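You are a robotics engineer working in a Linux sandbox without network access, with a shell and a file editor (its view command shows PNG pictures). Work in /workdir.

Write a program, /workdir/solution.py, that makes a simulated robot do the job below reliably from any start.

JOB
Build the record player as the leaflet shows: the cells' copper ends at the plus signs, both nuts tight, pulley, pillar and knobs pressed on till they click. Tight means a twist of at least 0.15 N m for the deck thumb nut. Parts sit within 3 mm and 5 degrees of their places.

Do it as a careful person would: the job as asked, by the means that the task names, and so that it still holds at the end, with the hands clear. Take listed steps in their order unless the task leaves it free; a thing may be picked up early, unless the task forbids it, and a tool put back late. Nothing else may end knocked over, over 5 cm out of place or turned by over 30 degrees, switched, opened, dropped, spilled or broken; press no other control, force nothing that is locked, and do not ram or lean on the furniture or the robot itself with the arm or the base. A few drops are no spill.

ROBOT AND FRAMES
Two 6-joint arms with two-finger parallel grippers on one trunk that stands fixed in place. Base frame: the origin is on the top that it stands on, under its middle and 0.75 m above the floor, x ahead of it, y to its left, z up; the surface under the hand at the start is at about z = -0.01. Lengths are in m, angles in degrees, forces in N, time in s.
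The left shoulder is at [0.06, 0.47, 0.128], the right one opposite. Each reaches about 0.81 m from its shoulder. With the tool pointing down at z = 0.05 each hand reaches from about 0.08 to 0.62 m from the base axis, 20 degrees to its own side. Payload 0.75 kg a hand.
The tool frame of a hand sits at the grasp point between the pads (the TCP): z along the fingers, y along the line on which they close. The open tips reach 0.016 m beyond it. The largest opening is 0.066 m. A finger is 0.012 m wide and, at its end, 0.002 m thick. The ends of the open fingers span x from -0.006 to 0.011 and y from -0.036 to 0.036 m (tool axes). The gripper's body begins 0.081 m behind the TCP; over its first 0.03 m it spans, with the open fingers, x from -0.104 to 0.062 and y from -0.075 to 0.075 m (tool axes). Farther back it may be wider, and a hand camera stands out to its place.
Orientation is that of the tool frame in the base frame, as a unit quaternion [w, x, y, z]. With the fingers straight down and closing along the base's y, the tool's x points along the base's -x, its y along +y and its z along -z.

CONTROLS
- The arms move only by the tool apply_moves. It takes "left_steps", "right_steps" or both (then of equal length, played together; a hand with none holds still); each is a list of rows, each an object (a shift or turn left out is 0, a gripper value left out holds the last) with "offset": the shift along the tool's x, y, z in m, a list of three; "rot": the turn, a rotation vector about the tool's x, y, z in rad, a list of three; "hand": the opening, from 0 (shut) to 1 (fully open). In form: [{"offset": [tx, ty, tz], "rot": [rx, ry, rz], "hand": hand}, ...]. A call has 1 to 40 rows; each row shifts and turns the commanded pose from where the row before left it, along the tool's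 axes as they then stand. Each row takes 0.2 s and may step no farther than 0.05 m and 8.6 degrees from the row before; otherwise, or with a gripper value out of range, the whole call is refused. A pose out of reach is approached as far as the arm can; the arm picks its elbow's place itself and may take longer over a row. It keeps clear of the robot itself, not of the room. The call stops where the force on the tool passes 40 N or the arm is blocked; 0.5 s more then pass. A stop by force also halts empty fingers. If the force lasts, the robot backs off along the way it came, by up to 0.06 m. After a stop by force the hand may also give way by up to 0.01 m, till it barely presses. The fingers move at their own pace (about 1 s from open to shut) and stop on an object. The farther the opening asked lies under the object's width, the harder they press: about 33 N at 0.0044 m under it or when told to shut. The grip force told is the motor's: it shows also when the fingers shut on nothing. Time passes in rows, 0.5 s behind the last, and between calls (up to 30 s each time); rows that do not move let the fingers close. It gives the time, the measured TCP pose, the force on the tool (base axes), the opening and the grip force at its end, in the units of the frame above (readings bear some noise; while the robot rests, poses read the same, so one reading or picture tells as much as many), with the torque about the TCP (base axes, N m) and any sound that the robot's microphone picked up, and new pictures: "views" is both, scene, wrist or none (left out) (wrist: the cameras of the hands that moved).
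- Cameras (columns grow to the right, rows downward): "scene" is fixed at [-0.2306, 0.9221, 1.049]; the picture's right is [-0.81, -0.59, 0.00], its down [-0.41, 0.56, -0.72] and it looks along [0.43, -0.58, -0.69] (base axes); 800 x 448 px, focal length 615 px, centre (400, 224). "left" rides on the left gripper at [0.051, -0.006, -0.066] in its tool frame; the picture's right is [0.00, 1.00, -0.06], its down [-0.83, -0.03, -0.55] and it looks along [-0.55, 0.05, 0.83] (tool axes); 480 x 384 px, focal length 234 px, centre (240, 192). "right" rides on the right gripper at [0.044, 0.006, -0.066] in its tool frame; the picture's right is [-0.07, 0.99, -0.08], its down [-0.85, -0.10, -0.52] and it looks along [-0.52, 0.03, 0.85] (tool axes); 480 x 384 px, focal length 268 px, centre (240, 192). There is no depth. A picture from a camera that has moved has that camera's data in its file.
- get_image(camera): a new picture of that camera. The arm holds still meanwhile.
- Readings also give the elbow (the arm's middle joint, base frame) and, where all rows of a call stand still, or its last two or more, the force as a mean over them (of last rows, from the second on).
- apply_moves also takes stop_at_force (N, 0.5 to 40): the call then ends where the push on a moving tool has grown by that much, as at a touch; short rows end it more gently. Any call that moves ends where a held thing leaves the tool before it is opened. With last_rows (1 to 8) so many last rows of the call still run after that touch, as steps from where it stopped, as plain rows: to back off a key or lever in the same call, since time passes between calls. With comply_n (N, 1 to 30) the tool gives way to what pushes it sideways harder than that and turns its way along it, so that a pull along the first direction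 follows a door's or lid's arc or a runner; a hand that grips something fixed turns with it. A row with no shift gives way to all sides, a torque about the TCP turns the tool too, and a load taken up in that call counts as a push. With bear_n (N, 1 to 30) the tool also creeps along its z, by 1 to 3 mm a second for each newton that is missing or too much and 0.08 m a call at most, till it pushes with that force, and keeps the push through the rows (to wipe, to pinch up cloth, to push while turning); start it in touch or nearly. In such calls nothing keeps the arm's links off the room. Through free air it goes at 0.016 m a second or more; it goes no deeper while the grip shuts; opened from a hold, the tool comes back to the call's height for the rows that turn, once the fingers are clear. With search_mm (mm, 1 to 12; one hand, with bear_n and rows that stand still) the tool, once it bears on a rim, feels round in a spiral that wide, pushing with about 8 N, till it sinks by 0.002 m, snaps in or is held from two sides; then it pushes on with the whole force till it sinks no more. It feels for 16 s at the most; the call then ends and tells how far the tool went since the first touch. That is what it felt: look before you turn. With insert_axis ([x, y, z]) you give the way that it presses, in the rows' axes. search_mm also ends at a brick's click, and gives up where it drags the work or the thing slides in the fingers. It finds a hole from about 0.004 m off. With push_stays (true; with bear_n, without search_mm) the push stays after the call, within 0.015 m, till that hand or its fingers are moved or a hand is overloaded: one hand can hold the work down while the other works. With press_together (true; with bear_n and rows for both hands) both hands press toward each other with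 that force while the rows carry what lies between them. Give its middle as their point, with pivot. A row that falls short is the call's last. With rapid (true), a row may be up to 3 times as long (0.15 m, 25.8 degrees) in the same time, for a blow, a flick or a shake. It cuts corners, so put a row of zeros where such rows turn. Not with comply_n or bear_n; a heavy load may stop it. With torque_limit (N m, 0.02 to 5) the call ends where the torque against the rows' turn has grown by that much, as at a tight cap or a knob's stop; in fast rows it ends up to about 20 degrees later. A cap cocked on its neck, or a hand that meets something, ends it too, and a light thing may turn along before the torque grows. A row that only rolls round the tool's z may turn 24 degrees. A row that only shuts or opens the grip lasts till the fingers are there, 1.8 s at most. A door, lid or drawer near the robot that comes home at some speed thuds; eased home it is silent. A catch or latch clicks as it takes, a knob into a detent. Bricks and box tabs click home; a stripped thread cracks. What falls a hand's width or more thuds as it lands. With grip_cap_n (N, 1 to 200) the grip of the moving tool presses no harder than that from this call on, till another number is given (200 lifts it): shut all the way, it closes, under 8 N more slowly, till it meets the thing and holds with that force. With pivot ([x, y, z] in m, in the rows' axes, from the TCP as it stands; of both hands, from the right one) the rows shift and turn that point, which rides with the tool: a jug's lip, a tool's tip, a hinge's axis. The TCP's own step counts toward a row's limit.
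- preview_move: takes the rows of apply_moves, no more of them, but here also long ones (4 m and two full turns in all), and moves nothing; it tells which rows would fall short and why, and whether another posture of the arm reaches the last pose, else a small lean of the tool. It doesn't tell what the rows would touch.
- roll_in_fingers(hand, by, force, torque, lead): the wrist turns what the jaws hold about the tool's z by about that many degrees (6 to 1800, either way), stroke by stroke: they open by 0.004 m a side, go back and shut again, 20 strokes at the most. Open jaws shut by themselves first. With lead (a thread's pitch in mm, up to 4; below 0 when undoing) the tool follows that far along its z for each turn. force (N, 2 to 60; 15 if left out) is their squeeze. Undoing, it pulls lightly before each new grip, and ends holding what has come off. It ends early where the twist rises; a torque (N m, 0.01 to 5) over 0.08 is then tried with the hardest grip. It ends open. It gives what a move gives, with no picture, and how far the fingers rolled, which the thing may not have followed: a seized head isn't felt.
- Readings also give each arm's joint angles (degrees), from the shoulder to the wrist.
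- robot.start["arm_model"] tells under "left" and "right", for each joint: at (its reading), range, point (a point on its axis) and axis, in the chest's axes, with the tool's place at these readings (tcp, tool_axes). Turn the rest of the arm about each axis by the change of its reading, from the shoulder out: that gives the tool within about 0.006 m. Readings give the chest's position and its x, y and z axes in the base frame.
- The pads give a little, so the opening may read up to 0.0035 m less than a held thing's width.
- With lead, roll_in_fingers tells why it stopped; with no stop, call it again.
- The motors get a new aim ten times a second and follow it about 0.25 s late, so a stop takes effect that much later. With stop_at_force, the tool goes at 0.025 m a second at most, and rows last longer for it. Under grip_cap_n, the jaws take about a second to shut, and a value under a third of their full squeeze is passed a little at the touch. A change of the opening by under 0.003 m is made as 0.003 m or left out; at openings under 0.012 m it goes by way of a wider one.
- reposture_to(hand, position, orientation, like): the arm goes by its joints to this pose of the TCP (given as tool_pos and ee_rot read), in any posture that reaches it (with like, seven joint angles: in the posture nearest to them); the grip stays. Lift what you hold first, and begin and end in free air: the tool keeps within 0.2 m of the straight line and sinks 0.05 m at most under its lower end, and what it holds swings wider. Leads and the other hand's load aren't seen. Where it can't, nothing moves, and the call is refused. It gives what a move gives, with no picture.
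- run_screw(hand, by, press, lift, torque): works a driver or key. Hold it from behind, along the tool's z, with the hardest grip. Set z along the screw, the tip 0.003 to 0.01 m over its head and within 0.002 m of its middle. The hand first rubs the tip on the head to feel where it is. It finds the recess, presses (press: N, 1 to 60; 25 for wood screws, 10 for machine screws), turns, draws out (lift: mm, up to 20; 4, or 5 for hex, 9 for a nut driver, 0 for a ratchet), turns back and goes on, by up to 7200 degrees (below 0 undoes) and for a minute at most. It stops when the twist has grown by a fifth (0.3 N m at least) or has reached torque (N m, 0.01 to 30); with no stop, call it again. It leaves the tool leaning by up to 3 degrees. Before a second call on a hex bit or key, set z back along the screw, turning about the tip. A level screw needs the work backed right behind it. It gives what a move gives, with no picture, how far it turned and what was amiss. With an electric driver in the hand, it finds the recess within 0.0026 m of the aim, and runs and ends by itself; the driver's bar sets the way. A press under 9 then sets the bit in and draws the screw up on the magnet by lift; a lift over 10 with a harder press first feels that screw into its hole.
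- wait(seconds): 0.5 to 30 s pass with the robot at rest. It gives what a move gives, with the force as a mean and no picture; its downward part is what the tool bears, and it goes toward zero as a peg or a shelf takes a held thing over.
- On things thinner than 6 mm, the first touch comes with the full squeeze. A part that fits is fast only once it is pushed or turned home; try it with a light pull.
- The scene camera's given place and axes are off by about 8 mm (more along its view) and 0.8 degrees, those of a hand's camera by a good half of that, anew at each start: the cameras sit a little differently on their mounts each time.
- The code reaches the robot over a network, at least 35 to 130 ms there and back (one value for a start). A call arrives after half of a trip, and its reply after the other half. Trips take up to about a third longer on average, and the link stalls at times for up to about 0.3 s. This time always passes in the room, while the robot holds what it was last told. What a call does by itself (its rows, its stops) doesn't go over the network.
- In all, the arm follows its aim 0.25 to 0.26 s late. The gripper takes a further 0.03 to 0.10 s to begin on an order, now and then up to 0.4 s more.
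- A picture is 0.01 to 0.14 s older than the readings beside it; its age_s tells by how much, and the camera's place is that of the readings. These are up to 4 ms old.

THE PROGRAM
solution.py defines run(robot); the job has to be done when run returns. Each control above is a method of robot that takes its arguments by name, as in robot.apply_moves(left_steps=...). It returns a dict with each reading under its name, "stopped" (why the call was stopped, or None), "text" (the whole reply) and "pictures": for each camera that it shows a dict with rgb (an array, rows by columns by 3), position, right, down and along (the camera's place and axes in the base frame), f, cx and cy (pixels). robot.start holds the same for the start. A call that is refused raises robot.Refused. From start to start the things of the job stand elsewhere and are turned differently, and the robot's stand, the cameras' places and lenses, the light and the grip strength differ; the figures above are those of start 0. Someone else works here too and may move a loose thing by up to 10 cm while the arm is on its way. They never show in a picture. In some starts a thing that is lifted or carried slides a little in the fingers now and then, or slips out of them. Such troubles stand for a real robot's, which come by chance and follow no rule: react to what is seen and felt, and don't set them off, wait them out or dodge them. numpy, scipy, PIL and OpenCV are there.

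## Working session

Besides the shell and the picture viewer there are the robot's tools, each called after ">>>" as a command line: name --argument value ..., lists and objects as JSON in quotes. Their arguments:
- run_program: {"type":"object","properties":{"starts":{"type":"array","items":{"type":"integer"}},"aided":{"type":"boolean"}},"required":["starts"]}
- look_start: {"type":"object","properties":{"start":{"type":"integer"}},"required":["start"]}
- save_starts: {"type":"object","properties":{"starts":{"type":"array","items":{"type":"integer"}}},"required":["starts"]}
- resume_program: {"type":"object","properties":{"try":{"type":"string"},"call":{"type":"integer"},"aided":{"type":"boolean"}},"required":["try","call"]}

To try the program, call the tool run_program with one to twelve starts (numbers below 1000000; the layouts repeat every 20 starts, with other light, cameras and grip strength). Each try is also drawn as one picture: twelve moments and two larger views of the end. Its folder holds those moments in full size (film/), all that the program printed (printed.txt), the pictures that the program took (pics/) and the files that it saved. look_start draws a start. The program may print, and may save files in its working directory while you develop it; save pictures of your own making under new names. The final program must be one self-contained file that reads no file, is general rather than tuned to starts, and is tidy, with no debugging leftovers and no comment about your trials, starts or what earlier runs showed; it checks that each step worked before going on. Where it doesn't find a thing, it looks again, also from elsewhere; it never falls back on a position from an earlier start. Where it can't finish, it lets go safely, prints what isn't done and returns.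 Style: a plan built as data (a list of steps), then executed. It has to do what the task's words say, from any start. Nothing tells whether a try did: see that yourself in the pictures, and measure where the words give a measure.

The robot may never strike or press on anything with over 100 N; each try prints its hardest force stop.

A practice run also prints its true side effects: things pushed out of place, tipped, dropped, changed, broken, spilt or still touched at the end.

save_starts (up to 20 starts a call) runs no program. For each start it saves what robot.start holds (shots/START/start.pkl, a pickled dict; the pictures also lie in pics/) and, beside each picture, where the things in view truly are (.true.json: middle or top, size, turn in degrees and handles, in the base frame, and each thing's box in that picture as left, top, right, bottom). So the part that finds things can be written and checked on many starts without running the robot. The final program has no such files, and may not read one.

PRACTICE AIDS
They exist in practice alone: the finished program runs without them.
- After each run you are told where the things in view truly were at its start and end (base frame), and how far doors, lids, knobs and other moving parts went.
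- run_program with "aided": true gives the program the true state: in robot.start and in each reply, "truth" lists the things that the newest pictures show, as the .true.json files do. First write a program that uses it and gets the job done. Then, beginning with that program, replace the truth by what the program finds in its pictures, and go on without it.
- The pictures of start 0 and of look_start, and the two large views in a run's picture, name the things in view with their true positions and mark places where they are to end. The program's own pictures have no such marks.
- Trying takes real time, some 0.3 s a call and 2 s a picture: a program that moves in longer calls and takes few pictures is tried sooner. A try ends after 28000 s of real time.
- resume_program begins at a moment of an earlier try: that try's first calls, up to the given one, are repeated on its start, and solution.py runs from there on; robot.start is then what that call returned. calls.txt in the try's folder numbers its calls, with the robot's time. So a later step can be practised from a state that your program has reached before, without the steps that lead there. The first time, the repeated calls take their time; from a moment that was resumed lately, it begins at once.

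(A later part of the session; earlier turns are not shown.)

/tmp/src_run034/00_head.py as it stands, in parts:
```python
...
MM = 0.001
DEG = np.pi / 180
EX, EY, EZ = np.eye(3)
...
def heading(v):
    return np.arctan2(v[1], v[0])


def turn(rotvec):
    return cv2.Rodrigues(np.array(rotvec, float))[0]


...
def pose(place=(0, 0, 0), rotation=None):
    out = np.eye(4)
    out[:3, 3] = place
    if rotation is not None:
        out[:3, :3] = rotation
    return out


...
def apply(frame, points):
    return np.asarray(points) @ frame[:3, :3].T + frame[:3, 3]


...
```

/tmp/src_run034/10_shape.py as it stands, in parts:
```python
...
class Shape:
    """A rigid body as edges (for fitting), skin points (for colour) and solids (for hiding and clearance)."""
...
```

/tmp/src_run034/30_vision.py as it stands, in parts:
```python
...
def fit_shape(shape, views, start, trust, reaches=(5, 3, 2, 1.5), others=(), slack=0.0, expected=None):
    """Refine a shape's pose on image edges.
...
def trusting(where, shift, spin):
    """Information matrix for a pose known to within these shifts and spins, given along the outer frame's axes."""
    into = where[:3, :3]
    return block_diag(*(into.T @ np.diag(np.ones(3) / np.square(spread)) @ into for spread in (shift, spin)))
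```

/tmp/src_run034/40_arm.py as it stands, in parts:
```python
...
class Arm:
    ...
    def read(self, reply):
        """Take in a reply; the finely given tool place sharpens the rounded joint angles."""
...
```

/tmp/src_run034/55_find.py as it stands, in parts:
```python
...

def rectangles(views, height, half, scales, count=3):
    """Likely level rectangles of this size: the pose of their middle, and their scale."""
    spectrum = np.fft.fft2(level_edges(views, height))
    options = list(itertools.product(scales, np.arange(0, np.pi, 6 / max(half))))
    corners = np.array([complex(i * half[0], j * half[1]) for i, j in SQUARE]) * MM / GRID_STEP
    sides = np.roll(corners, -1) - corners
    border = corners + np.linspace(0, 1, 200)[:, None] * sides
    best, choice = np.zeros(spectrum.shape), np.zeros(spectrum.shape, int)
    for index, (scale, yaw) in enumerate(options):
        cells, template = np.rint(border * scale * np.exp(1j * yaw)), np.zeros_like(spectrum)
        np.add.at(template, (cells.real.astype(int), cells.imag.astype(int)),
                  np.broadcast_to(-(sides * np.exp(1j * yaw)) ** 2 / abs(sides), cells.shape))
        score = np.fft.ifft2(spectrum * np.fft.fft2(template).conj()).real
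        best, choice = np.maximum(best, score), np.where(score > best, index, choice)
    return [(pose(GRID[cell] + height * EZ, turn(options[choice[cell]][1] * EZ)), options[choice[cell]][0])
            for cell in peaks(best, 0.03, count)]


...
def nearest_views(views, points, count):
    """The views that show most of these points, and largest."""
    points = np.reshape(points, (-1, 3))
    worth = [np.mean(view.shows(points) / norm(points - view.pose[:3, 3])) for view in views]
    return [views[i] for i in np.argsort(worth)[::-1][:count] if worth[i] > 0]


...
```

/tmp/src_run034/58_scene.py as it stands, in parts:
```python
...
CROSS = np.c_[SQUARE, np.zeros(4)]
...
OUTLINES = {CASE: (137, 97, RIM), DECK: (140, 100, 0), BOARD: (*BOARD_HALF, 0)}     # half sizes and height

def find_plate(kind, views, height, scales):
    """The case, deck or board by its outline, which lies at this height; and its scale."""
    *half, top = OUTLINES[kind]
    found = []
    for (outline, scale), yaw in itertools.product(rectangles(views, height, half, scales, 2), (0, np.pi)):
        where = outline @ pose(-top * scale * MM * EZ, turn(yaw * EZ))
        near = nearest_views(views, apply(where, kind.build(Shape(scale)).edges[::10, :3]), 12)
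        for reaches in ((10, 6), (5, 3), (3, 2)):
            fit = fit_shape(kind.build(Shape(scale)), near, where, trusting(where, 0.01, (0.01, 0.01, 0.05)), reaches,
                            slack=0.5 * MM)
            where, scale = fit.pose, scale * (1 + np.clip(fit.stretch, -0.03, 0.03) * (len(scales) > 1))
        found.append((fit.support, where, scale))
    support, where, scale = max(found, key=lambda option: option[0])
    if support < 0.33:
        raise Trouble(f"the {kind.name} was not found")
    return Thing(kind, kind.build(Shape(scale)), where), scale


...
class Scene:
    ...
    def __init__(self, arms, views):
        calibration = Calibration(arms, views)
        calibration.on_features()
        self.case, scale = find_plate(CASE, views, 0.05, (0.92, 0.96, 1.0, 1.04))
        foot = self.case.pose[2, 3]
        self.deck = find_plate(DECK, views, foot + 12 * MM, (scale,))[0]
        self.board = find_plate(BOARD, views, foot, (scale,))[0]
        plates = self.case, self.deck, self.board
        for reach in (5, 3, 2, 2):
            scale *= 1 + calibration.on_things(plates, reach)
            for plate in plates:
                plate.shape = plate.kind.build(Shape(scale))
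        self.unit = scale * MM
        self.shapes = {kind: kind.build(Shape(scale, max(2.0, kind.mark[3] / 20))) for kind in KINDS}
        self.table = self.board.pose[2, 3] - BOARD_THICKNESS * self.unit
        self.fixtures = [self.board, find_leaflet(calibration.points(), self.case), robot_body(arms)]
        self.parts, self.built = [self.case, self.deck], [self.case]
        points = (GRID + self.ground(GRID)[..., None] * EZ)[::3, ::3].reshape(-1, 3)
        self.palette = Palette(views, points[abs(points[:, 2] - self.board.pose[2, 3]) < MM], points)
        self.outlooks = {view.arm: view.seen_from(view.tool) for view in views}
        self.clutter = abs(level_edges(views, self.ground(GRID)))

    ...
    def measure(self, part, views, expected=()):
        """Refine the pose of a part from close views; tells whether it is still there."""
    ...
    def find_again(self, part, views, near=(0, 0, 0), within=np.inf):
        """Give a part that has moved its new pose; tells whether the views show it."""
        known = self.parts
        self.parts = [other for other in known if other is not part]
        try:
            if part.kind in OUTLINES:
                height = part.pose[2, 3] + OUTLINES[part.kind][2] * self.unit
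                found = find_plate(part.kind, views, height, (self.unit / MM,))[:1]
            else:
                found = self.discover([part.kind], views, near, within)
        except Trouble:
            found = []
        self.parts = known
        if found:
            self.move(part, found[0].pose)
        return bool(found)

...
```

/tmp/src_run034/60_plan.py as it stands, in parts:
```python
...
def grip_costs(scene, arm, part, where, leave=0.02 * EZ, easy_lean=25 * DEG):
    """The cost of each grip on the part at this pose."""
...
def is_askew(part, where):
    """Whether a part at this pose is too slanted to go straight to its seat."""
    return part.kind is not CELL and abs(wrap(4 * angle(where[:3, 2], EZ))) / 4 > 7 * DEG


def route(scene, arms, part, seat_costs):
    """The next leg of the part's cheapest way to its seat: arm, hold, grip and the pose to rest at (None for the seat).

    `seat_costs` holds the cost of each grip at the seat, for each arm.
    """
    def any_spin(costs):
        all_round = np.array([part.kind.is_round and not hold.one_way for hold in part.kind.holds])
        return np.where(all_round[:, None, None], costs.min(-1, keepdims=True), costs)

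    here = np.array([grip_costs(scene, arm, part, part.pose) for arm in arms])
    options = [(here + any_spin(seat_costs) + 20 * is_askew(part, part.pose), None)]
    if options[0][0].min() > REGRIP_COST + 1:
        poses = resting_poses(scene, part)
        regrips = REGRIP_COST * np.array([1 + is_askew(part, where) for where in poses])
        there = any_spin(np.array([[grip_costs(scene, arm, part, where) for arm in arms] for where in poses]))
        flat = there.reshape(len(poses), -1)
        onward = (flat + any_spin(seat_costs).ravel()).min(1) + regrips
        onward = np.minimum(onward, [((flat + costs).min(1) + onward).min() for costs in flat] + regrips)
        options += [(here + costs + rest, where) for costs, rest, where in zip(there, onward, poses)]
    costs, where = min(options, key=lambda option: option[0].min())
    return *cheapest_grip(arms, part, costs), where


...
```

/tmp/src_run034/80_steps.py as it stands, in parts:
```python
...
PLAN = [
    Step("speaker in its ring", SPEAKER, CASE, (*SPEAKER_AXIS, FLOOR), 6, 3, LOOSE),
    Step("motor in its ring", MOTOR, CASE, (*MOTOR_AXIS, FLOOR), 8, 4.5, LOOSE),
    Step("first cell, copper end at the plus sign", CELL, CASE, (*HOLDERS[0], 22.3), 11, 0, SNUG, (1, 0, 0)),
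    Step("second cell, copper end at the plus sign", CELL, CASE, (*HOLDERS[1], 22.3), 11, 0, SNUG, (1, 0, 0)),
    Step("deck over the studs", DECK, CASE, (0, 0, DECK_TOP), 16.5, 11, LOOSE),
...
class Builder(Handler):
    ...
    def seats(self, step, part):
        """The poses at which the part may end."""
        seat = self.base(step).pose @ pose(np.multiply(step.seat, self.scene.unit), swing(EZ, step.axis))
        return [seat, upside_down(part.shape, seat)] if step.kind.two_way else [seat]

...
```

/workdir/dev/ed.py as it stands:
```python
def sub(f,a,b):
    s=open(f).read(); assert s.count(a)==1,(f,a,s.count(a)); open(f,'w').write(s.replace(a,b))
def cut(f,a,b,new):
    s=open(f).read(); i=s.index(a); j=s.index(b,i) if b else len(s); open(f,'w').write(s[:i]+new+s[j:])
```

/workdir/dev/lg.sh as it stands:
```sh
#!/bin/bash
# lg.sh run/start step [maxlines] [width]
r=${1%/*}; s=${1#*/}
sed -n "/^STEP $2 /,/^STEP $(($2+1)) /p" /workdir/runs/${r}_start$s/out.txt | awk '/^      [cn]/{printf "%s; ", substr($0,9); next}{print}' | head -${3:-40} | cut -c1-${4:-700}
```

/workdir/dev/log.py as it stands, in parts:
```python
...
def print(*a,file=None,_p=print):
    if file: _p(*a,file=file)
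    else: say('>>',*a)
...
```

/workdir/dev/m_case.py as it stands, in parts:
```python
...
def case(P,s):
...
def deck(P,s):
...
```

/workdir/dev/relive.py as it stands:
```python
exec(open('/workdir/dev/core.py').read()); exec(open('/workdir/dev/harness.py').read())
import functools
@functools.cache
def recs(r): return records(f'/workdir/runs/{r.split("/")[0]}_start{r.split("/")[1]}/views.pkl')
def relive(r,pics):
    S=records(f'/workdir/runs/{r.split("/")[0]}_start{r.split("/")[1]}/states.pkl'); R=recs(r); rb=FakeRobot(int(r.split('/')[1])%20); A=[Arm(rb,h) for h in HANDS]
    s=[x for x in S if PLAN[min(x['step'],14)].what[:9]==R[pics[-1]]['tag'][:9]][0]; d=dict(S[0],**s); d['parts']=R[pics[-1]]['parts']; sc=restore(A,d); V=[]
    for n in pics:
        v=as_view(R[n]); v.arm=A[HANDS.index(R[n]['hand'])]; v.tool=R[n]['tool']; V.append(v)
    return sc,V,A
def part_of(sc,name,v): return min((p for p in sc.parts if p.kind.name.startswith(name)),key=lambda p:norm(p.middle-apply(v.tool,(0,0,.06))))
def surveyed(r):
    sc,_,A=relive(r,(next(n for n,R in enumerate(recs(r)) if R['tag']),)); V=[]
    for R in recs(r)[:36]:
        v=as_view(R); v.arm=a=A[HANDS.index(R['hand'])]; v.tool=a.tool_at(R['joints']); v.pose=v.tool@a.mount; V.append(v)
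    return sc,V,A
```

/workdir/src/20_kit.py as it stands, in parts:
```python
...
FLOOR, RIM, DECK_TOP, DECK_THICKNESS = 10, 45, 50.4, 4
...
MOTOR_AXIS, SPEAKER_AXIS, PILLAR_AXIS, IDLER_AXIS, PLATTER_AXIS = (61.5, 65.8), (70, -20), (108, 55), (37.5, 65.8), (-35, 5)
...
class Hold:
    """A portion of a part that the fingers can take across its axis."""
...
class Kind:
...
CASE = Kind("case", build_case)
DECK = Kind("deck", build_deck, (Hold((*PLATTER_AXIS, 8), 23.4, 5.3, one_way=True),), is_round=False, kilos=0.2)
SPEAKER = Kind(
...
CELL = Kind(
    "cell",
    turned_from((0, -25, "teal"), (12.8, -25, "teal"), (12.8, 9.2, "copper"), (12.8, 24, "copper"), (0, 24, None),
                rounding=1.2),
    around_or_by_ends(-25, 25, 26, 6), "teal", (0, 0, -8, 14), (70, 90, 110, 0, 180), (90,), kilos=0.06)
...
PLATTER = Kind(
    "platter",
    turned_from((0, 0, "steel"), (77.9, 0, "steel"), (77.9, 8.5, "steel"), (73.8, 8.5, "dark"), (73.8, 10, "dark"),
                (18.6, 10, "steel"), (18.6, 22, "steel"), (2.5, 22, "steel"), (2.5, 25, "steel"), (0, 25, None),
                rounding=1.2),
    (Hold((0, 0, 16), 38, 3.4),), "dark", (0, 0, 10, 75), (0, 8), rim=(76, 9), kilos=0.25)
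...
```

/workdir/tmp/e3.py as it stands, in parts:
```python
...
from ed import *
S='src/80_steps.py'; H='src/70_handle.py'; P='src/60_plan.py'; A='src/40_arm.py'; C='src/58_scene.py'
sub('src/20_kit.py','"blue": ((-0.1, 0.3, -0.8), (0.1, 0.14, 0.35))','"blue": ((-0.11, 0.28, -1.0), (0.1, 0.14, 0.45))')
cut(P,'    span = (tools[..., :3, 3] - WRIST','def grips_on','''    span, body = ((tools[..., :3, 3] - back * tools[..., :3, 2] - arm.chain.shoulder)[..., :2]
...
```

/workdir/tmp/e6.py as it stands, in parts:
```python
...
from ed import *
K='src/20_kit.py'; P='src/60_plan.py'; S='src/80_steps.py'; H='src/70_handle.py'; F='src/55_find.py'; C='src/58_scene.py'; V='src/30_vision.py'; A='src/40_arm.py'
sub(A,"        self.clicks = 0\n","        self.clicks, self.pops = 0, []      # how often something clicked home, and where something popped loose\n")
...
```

```bash
cd /workdir && python3 - <<'E'
exec(open('dev/ed.py').read())
cut('src/58_scene.py','def find_plate(','    support, where, scale = max(','''def find_plate(kind, views, heights, scales):
    """The case, deck or board by its outline, and its scale; where its height is in doubt it may also lie tilted."""
    *half, top = OUTLINES[kind]
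    tilt, widest = (0.15, (30, 20, 14, 10, 6)) if len(heights) > 1 else (0.01, (10, 6))
    outlines = [outline for height in heights for outline in rectangles(views, height, half, scales, 2)]
    found = []
    for (outline, scale), yaw in itertools.product(outlines, (0, np.pi)):
        where = outline @ pose(-top * scale * MM * EZ, turn(yaw * EZ))
        near = nearest_views(views, apply(outline, CROSS * np.r_[half, 0] * MM * np.c_[[[[0.3]], [[0.7]], [[1]]]]), 12)
        for reaches in (widest, (5, 3), (3, 2)):
            fit = fit_shape(kind.build(Shape(scale)), near, where, trusting(where, 0.01, (tilt, tilt, 0.05)), reaches,
                            slack=0.5 * MM)
            where, scale = fit.pose, scale * (1 + np.clip(fit.stretch, -0.03, 0.03) * (len(scales) > 1))
        found.append((fit.support, where, scale))
''')
sub('src/58_scene.py','apply(outline, CROSS * np.r_[half, 0] * MM * np.c_[[[[0.3]], [[0.7]], [[1]]]])','apply(where, kind.build(Shape(scale)).skin[:, :3])')
sub('src/58_scene.py','views, 0.05, (0.92','views, (0.05,), (0.92')
sub('src/58_scene.py','views, foot + 12 * MM, (scale,)','views, (foot + 12 * MM,), (scale,)')
sub('src/58_scene.py','views, foot, (scale,)','views, (foot,), (scale,)')
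cut('src/58_scene.py','''                height = part.pose[2, 3] + OUTLINES''','            else:\n                found = self.discover','''                tops = (RIM,) if part is self.case else (DECK_TOP,) if part in self.built else (12, 32, 55)
                heights = self.case.pose[2, 3] + np.multiply(tops, self.unit)
                found = find_plate(part.kind, views, heights, (self.unit / MM,))[:1]
''')
sub('src/55_find.py','def rectangles(views, height, half, scales, count=3)','def rectangles(views, height, half, scales, count)')
sub('src/60_plan.py','''    return part.kind is not CELL and abs''','''    return part.kind not in (CELL, DECK, PLATTER) and abs''')
sub('src/60_plan.py','''    if options[0][0].min() > REGRIP''','''    if part.kind.rests and options[0][0].min() > REGRIP''')
sub('src/20_kit.py','''DECK = Kind("deck", build_deck, (Hold((*PLATTER_AXIS, 8), 23.4, 5.3, one_way=True),), is_round=False, kilos=0.2)''','''DECK = Kind("deck", build_deck, (Hold((*PLATTER_AXIS, 8), 23.4, 5.3, one_way=True),), rests=(), is_round=False,
            kilos=0.2)''')
E
cat dev/t_scene.py | head -40; cat > tmp/e2.py <<'E'
exec(open('/workdir/dev/relive.py').read())
sc,V,A=relive('034/60',list(range(90,130)))
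print(sc.find_again(sc.deck,V[:4]),sc.find_again(sc.deck,V),sc.deck.pose[:3,3],sc.deck.pose[:3,2],sc.measure(sc.deck,V[:2]))
b=Builder.__new__(Builder); b.scene=sc; b.arms=A; step=PLAN[4]; part=sc.deck
costs=np.min([[grip_costs(sc,arm,part,seat,.02*EZ) for arm in A] for seat in b.seats(step,part)],0)
arm,hold,grip,rest=route(sc,A,part,costs); print(arm.name,(part.pose@grip)[:3,2],rest)
E
python3 tmp/e2.py
```

```text
exec(open('/workdir/dev/core.py').read()); exec(open('/workdir/dev/harness.py').read())
for st in map(int,sys.argv[1:]):
    rb,arms,views=load_survey(st); t0=time.time(); A=list(arms.values()); sc=Scene(A,views)
    m=misfits(views,(sc.case,sc.deck,sc.board)).reshape(2,-1); c=[t for t in truth(st) if t['name']=='record player case'][0]
    print(st,'%.0fs'%(time.time()-t0),*('%.1f %.1f |'%(np.median(r),np.sort(r)[-2]) for r in m),'size %.1f'%((280*sc.unit-c['size'][0])/MM),((sc.case.pose[:3,3]-np.r_[c['centre'][:2],c['foot_top_z'][0]])/MM).round(1))
    pickle.dump(dump(sc,A),open(f'/workdir/tmp/scene{st}.pkl','wb'))
True True [0.36 0.25 0.04] [-0.01  0.23  0.97] True
left [-0.03 -0.18 -0.98] None
```

```bash
cd /workdir && cat > tmp/e2.py <<'E'
exec(open('/workdir/dev/relive.py').read())
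for a in (90,134,176,220):
    sc,V,A=relive('034/60',list(range(a,a+4)))
    print(sc.find_again(sc.deck,V[:4]),sc.deck.pose[:3,3],sc.deck.pose[:3,2],heading(sc.deck.pose[:3,0])/DEG,fit_shape(sc.deck.shape,V,sc.deck.pose,np.eye(6)*1e12,(2,)).support)
E
python3 tmp/e2.py; mkdir -p /tmp/scenes_bak; cp tmp/scene*.pkl /tmp/scenes_bak/; python3 dev/t_scene.py 0 4 9 18
```

```text
True [0.36 0.25 0.04] [-0.01  0.23  0.97] -141.4268621835141 0.7269384660240433
True [0.36 0.25 0.04] [-0.01  0.23  0.97] -141.4304845521387 0.7096389989641408
True [0.36 0.25 0.04] [-0.01  0.23  0.97] -141.44173775076365 0.7007265392016718
True [0.36 0.25 0.04] [-0.01  0.23  0.97] -141.46106292146038 0.7008080435305691
0 24s 0.2 0.4 | 0.3 1.3 | size -0.5 [-0.   7.3 -0.3]
4 24s 0.2 0.4 | 0.2 0.4 | size -0.1 [ 2.  -0.8 -0.3]
9 25s 0.1 0.3 | 0.2 0.6 | size -0.0 [6.2 3.9 1.2]
18 23s 0.2 0.4 | 0.2 0.4 | size -0.2 [-1.6  2.6  2.4]
```

```bash
cd /workdir && bash dev/lg.sh 034/65 5 60 260 | cut -c1-260; echo; bash dev/lg.sh 034/68 6 70 120
```

```text
STEP 5 first nut tight call 301 t 604.6 real 643
  measure nut  0.73 moved [-0.3 0.1 0.7] tilt 0 pic 78
    follow [-0.0 0.1 0.2] 0.34 pic 79
  picked right lean 0 off [-0.7 -0.0 0.1] w 23.0/24.1 33N
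    grip moved [0.2 -0.0 0.1] [-0.1 -0.5 0.0] pic 80
    sight deck 0.66 [0.6 -0.5 -0.5]
    grip moved [-0.0 0.0 0.1] [-0.0 -0.4 0.0] pic 81
    sight deck 0.70 [-0.1 -0.1 -0.2]
[-0.7 0.6 2.2] 0 -1; [-0.5 0.0 0.4] 0 -1; [-0.6 0.3 -4.2] 0 2; [-0.7 0.2 -4.2] 0 8; [0.7 0.7 2.7] 0 -4; [0.1 0.0 -0.7] 0 3; [-0.4 0.3 -4.4] 0 9; [-0.4 0.3 -4.5] 0 10; [1.2 -0.2 2.4] 0 -4; [-0.1 -0.6 -1.5] 0 2; [-0.1 -0.2 -4.4] 0 2; [-0.1 -0.2 -4.4] 0 10; [1.3 
    grip moved [0.4 -0.0 0.2] [-0.1 -0.4 -0.0] pic 82
    sight deck 0.51 [-0.7 1.7 0.1]
[-1.2 0.5 2.2] 0 -2; [-1.3 -0.2 -0.5] 0 2; [-1.6 -0.2 -4.0] 0 6; [-1.7 -0.3 -4.0] 0 1; [-1.7 -0.3 -4.0] +2 2; [-1.7 -0.4 -4.1] +2 2; [-1.7 -0.4 -4.1] +2 4; [-1.7 -0.4 -4.1] +2 5; [-1.8 -0.4 -4.2] +2 6; [-1.1 -0.3 -3.5] 0 -8; [-1.0 0.2 -0.3] 0 -11; [-0.1 0.1 0.
    grip moved [0.4 0.1 4.5] [0.0 -1.3 0.0] pic 83
    sight deck 0.46 [1.3 0.8 -0.9]
[-1.8 0.9 -1.7] 0 -8; [-1.0 1.2 0.8] 0 -13; [-0.1 0.2 -0.2] 0 -10; [-0.2 0.7 1.7] 0 -13; [-0.8 -0.4 -3.3] 0 -6; [-0.9 -0.5 -3.2] 0 -2; [-0.8 -0.5 -3.3] 0 8; [0.2 -0.3 -1.4] 0 -8; [1.0 -0.4 0.8] 0 -10; [1.0 -0.3 0.8] 0 -10; [0.3 -0.6 -2.5] 0 -7; [0.2 -0.7 -2.9]
>> first nut tight: stopped in row 3 (right hand): the held thing left the tool; the commanded pose is now the measured one; looking again
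  measure deck  0.70 moved [1.2 3.4 1.6] tilt 0 pic 85
    sight deck 0.71 [0.8 -0.8 -0.2]
  measure nut  0.73 moved [-1.6 -3.1 8.0] tilt 0 pic 87
  rise 6.6
  truth nut [121.8 -83.3 63.2] tilt 0 yaw -83.0 case [0.441, -0.025] -86.0
    follow [0.0 -0.3 0.0] 0.23 pic 88
    follow [0.7 0.8 -0.0] 0.16 pic 89
   TEXT stopped in row 9 (right hand): the torque grew by the amount asked
roll -26.7 twist -0.11 [3.0 3.6 4.3] w22.6 33N [368.3 -146.8 67.0]; roll -26.1 twist 0.16 [0.8 1.1 3.3] w22.6 33N [368.4 -146.8 67.0]; roll -23.0 twist 0.09 [0.8 -0.1 1.3] w22.6 33N [368.3 -146.7 67.0]; roll -20.7 twist 0.14 [3.6 3.0 2.3] w22.6 33N [368.3 -146
    follow [-0.0 -0.2 -0.0] 0.15 pic 90
roll 159.7 twist 0.10 [7.0 7.9 0.3] w22.6 33N [369.2 -144.7 65.6];     follow [-0.0 0.1 -0.0] 0.17 pic 91
roll 160.1 twist 0.11 [7.1 8.6 -2.3] w23.0 33N [368.8 -145.7 62.9];     follow [-0.1 -0.1 0.0] 0.15 pic 92
roll 160.4 twist 0.14 [7.9 8.4 -1.3] w22.6 33N [368.8 -145.3 63.0];     follow [-0.0 -0.1 -0.0] 0.14 pic 93
roll 160.2 twist 0.12 [6.5 6.3 -1.9] w22.8 33N [368.6 -145.8 61.6];     follow [-0.1 0.2 0.0] 0.15 pic 94
roll 160.1 twist 0.09 [5.2 7.0 -1.8] w22.8 33N [368.9 -145.3 61.3];     follow [-0.1 -0.2 0.0] 0.15 pic 95
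roll -157.7 twist 0.14 [1.8 1.0 0.4] w22.6 33N [368.6 -145.9 60.2]; roll -154.7 twist 0.15 [1.0 1.3 -0.1] w22.6 33N [368.4 -145.7 60.1]; roll -152.4 twist 0.12 [1.8 1.9 -1.1] w22.6 33N [368.5 -145.8 60.1]; roll -149.8 twist 0.14 [1.0 1.9 -1.2] w22.6 33N [368.4
    follow [-0.1 -0.2 -0.0] 0.15 pic 96
roll -157.5 twist 0.12 [1.1 1.2 -1.0] w22.8 33N [367.7 -146.2 59.5]; roll -154.7 twist 0.15 [0.9 2.0 -2.2] w22.8 33N [367.7 -146.2 59.5]; roll -152.8 twist 0.12 [1.8 2.1 -1.1] w22.8 33N [367.6 -146.1 59.5]; roll -149.8 twist 0.13 [1.6 1.8 -1.7] w22.8 33N [367.
    follow [-0.1 0.1 -0.0] 0.18 pic 97
roll -158.0 twist 0.44 [5.9 4.8 1.5] w22.8 33N [368.0 -146.3 59.5]; roll -155.7 twist 0.44 [2.1 1.5 -1.2] w22.8 33N [368.0 -146.2 59.5];   tighten 0.32 idle 0.12 after 4 deg x 0.9 w 22.8
  measure deck  0.71 moved [-0.4 -0.1 0.1] tilt 0 pic 99
>> Done: first nut tight
STEP 6 second nut tight call 738 t 1142.3 real 2613

STEP 6 second nut tight call 628 t 969.8 real 1862
  measure nut  0.75 moved [-0.2 0.1 0.2] tilt 0 pic 108
    follow [-0.2 -0.0 0.4] 0.25 pic 109
  picked right lean 4 off [-0.1 -0.0 -1.4] w 23.1/24.6 32N
  put down at [240.1 69.0 8.7] tilt 0
    grip moved [0.0 -0.0 0.0] [-0.1 -0.1 0.0] pic 110
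[-0.3 -0.6 -4.5] 0 1; [-0.4 -0.5 -5.2] 0 5; [-0.3 -0.4 -5.2] +2 7; [-0.3 -0.4 -5.3] +2 7; [0.9 0.1 -5.1] 0 1;   measure 
    follow [-0.3 0.1 0.0] 0.20 pic 113
>> second nut tight: the fingers missed the nut; looking again
  measure deck  0.73 moved [-0.5 0.1 -0.3] tilt 0 pic 115
  measure nut  0.74 moved [0.3 -0.2 -0.2] tilt 0 pic 117
    follow [0.1 0.4 0.3] 0.13 pic 118
>> second nut tight: the fingers missed the nut; looking again
  measure deck  0.74 moved [-0.2 -0.1 -0.0] tilt 0 pic 120
  find_again nut True moved [1.0 -1.9 -0.3] pic 124
  measure nut  0.65 moved [-0.0 0.1 0.3] tilt 0 pic 126
    follow [0.3 0.2 0.2] 0.26 pic 127
  picked left lean 4 off [-0.2 0.0 -0.9] w 23.0/24.6 32N
    grip moved [-0.2 -0.0 0.1] [-0.1 0.1 0.0] pic 128
    sight deck 0.70 [0.7 -0.3 0.1]
    grip moved [0.0 0.1 0.1] [-0.0 -0.1 0.0] pic 129
    sight deck 0.77 [0.2 0.2 0.4]
[0.1 -0.1 3.0] 0 -1; [-0.0 0.2 0.0] 0 -1; [0.5 -0.6 -0.6] 0 10; [0.8 -1.0 -0.5] 0 -2; [2.3 -2.4 -0.7] +2 1; [2.4 -2.5 -0
[-1.1 0.5 -6.0] 0 10;   bore 7.0  went 0.1 left 10.0 F 10
[-1.1 0.5 -5.9] 0 4;     sight deck 0.86 [-0.9 0.7 0.3]
  measure nut  0.73 moved [0.0 0.3 -0.2] tilt 0 pic 131
  rise 5.5
  truth nut [-122.0 81.5 63.0] tilt 0 yaw 131.0 case [0.405, -0.043] -83.0
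  truth nut [122.0 -81.5 56.9] tilt 0 yaw 135.0 case [0.405, -0.043] -83.0
    follow [-0.3 0.4 0.1] 0.20 pic 132
    follow [0.1 -0.2 0.0] 0.14 pic 133
roll 159.7 twist 0.11 [9.5 -8.5 0.9] w22.9 32N [468.6 87.5 69.4];     follow [-0.3 0.1 0.0] 0.22 pic 134
   TEXT stopped in row 4 (left hand): the torque grew by the amount asked
roll -113.0 twist -0.06 [-8.6 7.4 -4.2] w23.4 32N [469.2 85.6 70.9]; roll -111.4 twist 0.11 [-7.7 7.5 -5.7] w23.4 32N [4
    follow [0.1 0.1 0.0] 0.18 pic 135
roll 160.0 twist 0.09 [11.4 -9.5 0.8] w23.4 32N [468.9 87.4 68.4];     follow [-0.5 0.0 0.1] 0.16 pic 136
roll 160.2 twist 0.10 [5.9 -4.9 -0.4] w22.9 32N [467.8 87.9 68.1];     follow [0.2 0.1 0.0] 0.15 pic 137
roll 159.8 twist 0.13 [6.5 -4.7 -0.6] w23.3 32N [469.2 87.1 67.8];     follow [-0.1 0.2 0.0] 0.17 pic 138
roll -157.2 twist 0.08 [4.4 -4.7 1.7] w23.4 32N [468.8 88.9 67.1]; roll -154.9 twist 0.09 [6.8 -5.0 2.0] w23.4 32N [468.
    follow [-2.0 1.0 -0.0] 0.23 pic 139
roll -157.4 twist 0.12 [9.2 -8.5 3.0] w23.3 32N [467.1 89.1 66.3]; roll -155.1 twist 0.08 [0.0 -0.6 -0.1] w23.3 33N [467
    follow [-0.9 0.3 -0.0] 0.14 pic 140
roll -157.4 twist 0.09 [0.9 -1.0 0.7] w23.5 32N [465.7 90.4 65.2]; roll -154.6 twist 0.10 [0.7 -1.1 -1.7] w23.5 32N [465
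    follow [-1.9 0.8 -0.1] 0.12 pic 141
roll -157.5 twist 0.13 [2.8 -2.1 1.6] w23.4 32N [464.3 89.9 65.7]; roll -154.9 twist 0.11 [-4.8 4.7 -6.0] w23.3 32N [464
  measure deck  0.72 moved [-3.1 1.3 -0.5] tilt 0 pic 143
>> Done: second nut tight
STEP 7 pillar pressed in call 1011 t 1454.6 real 3188
```

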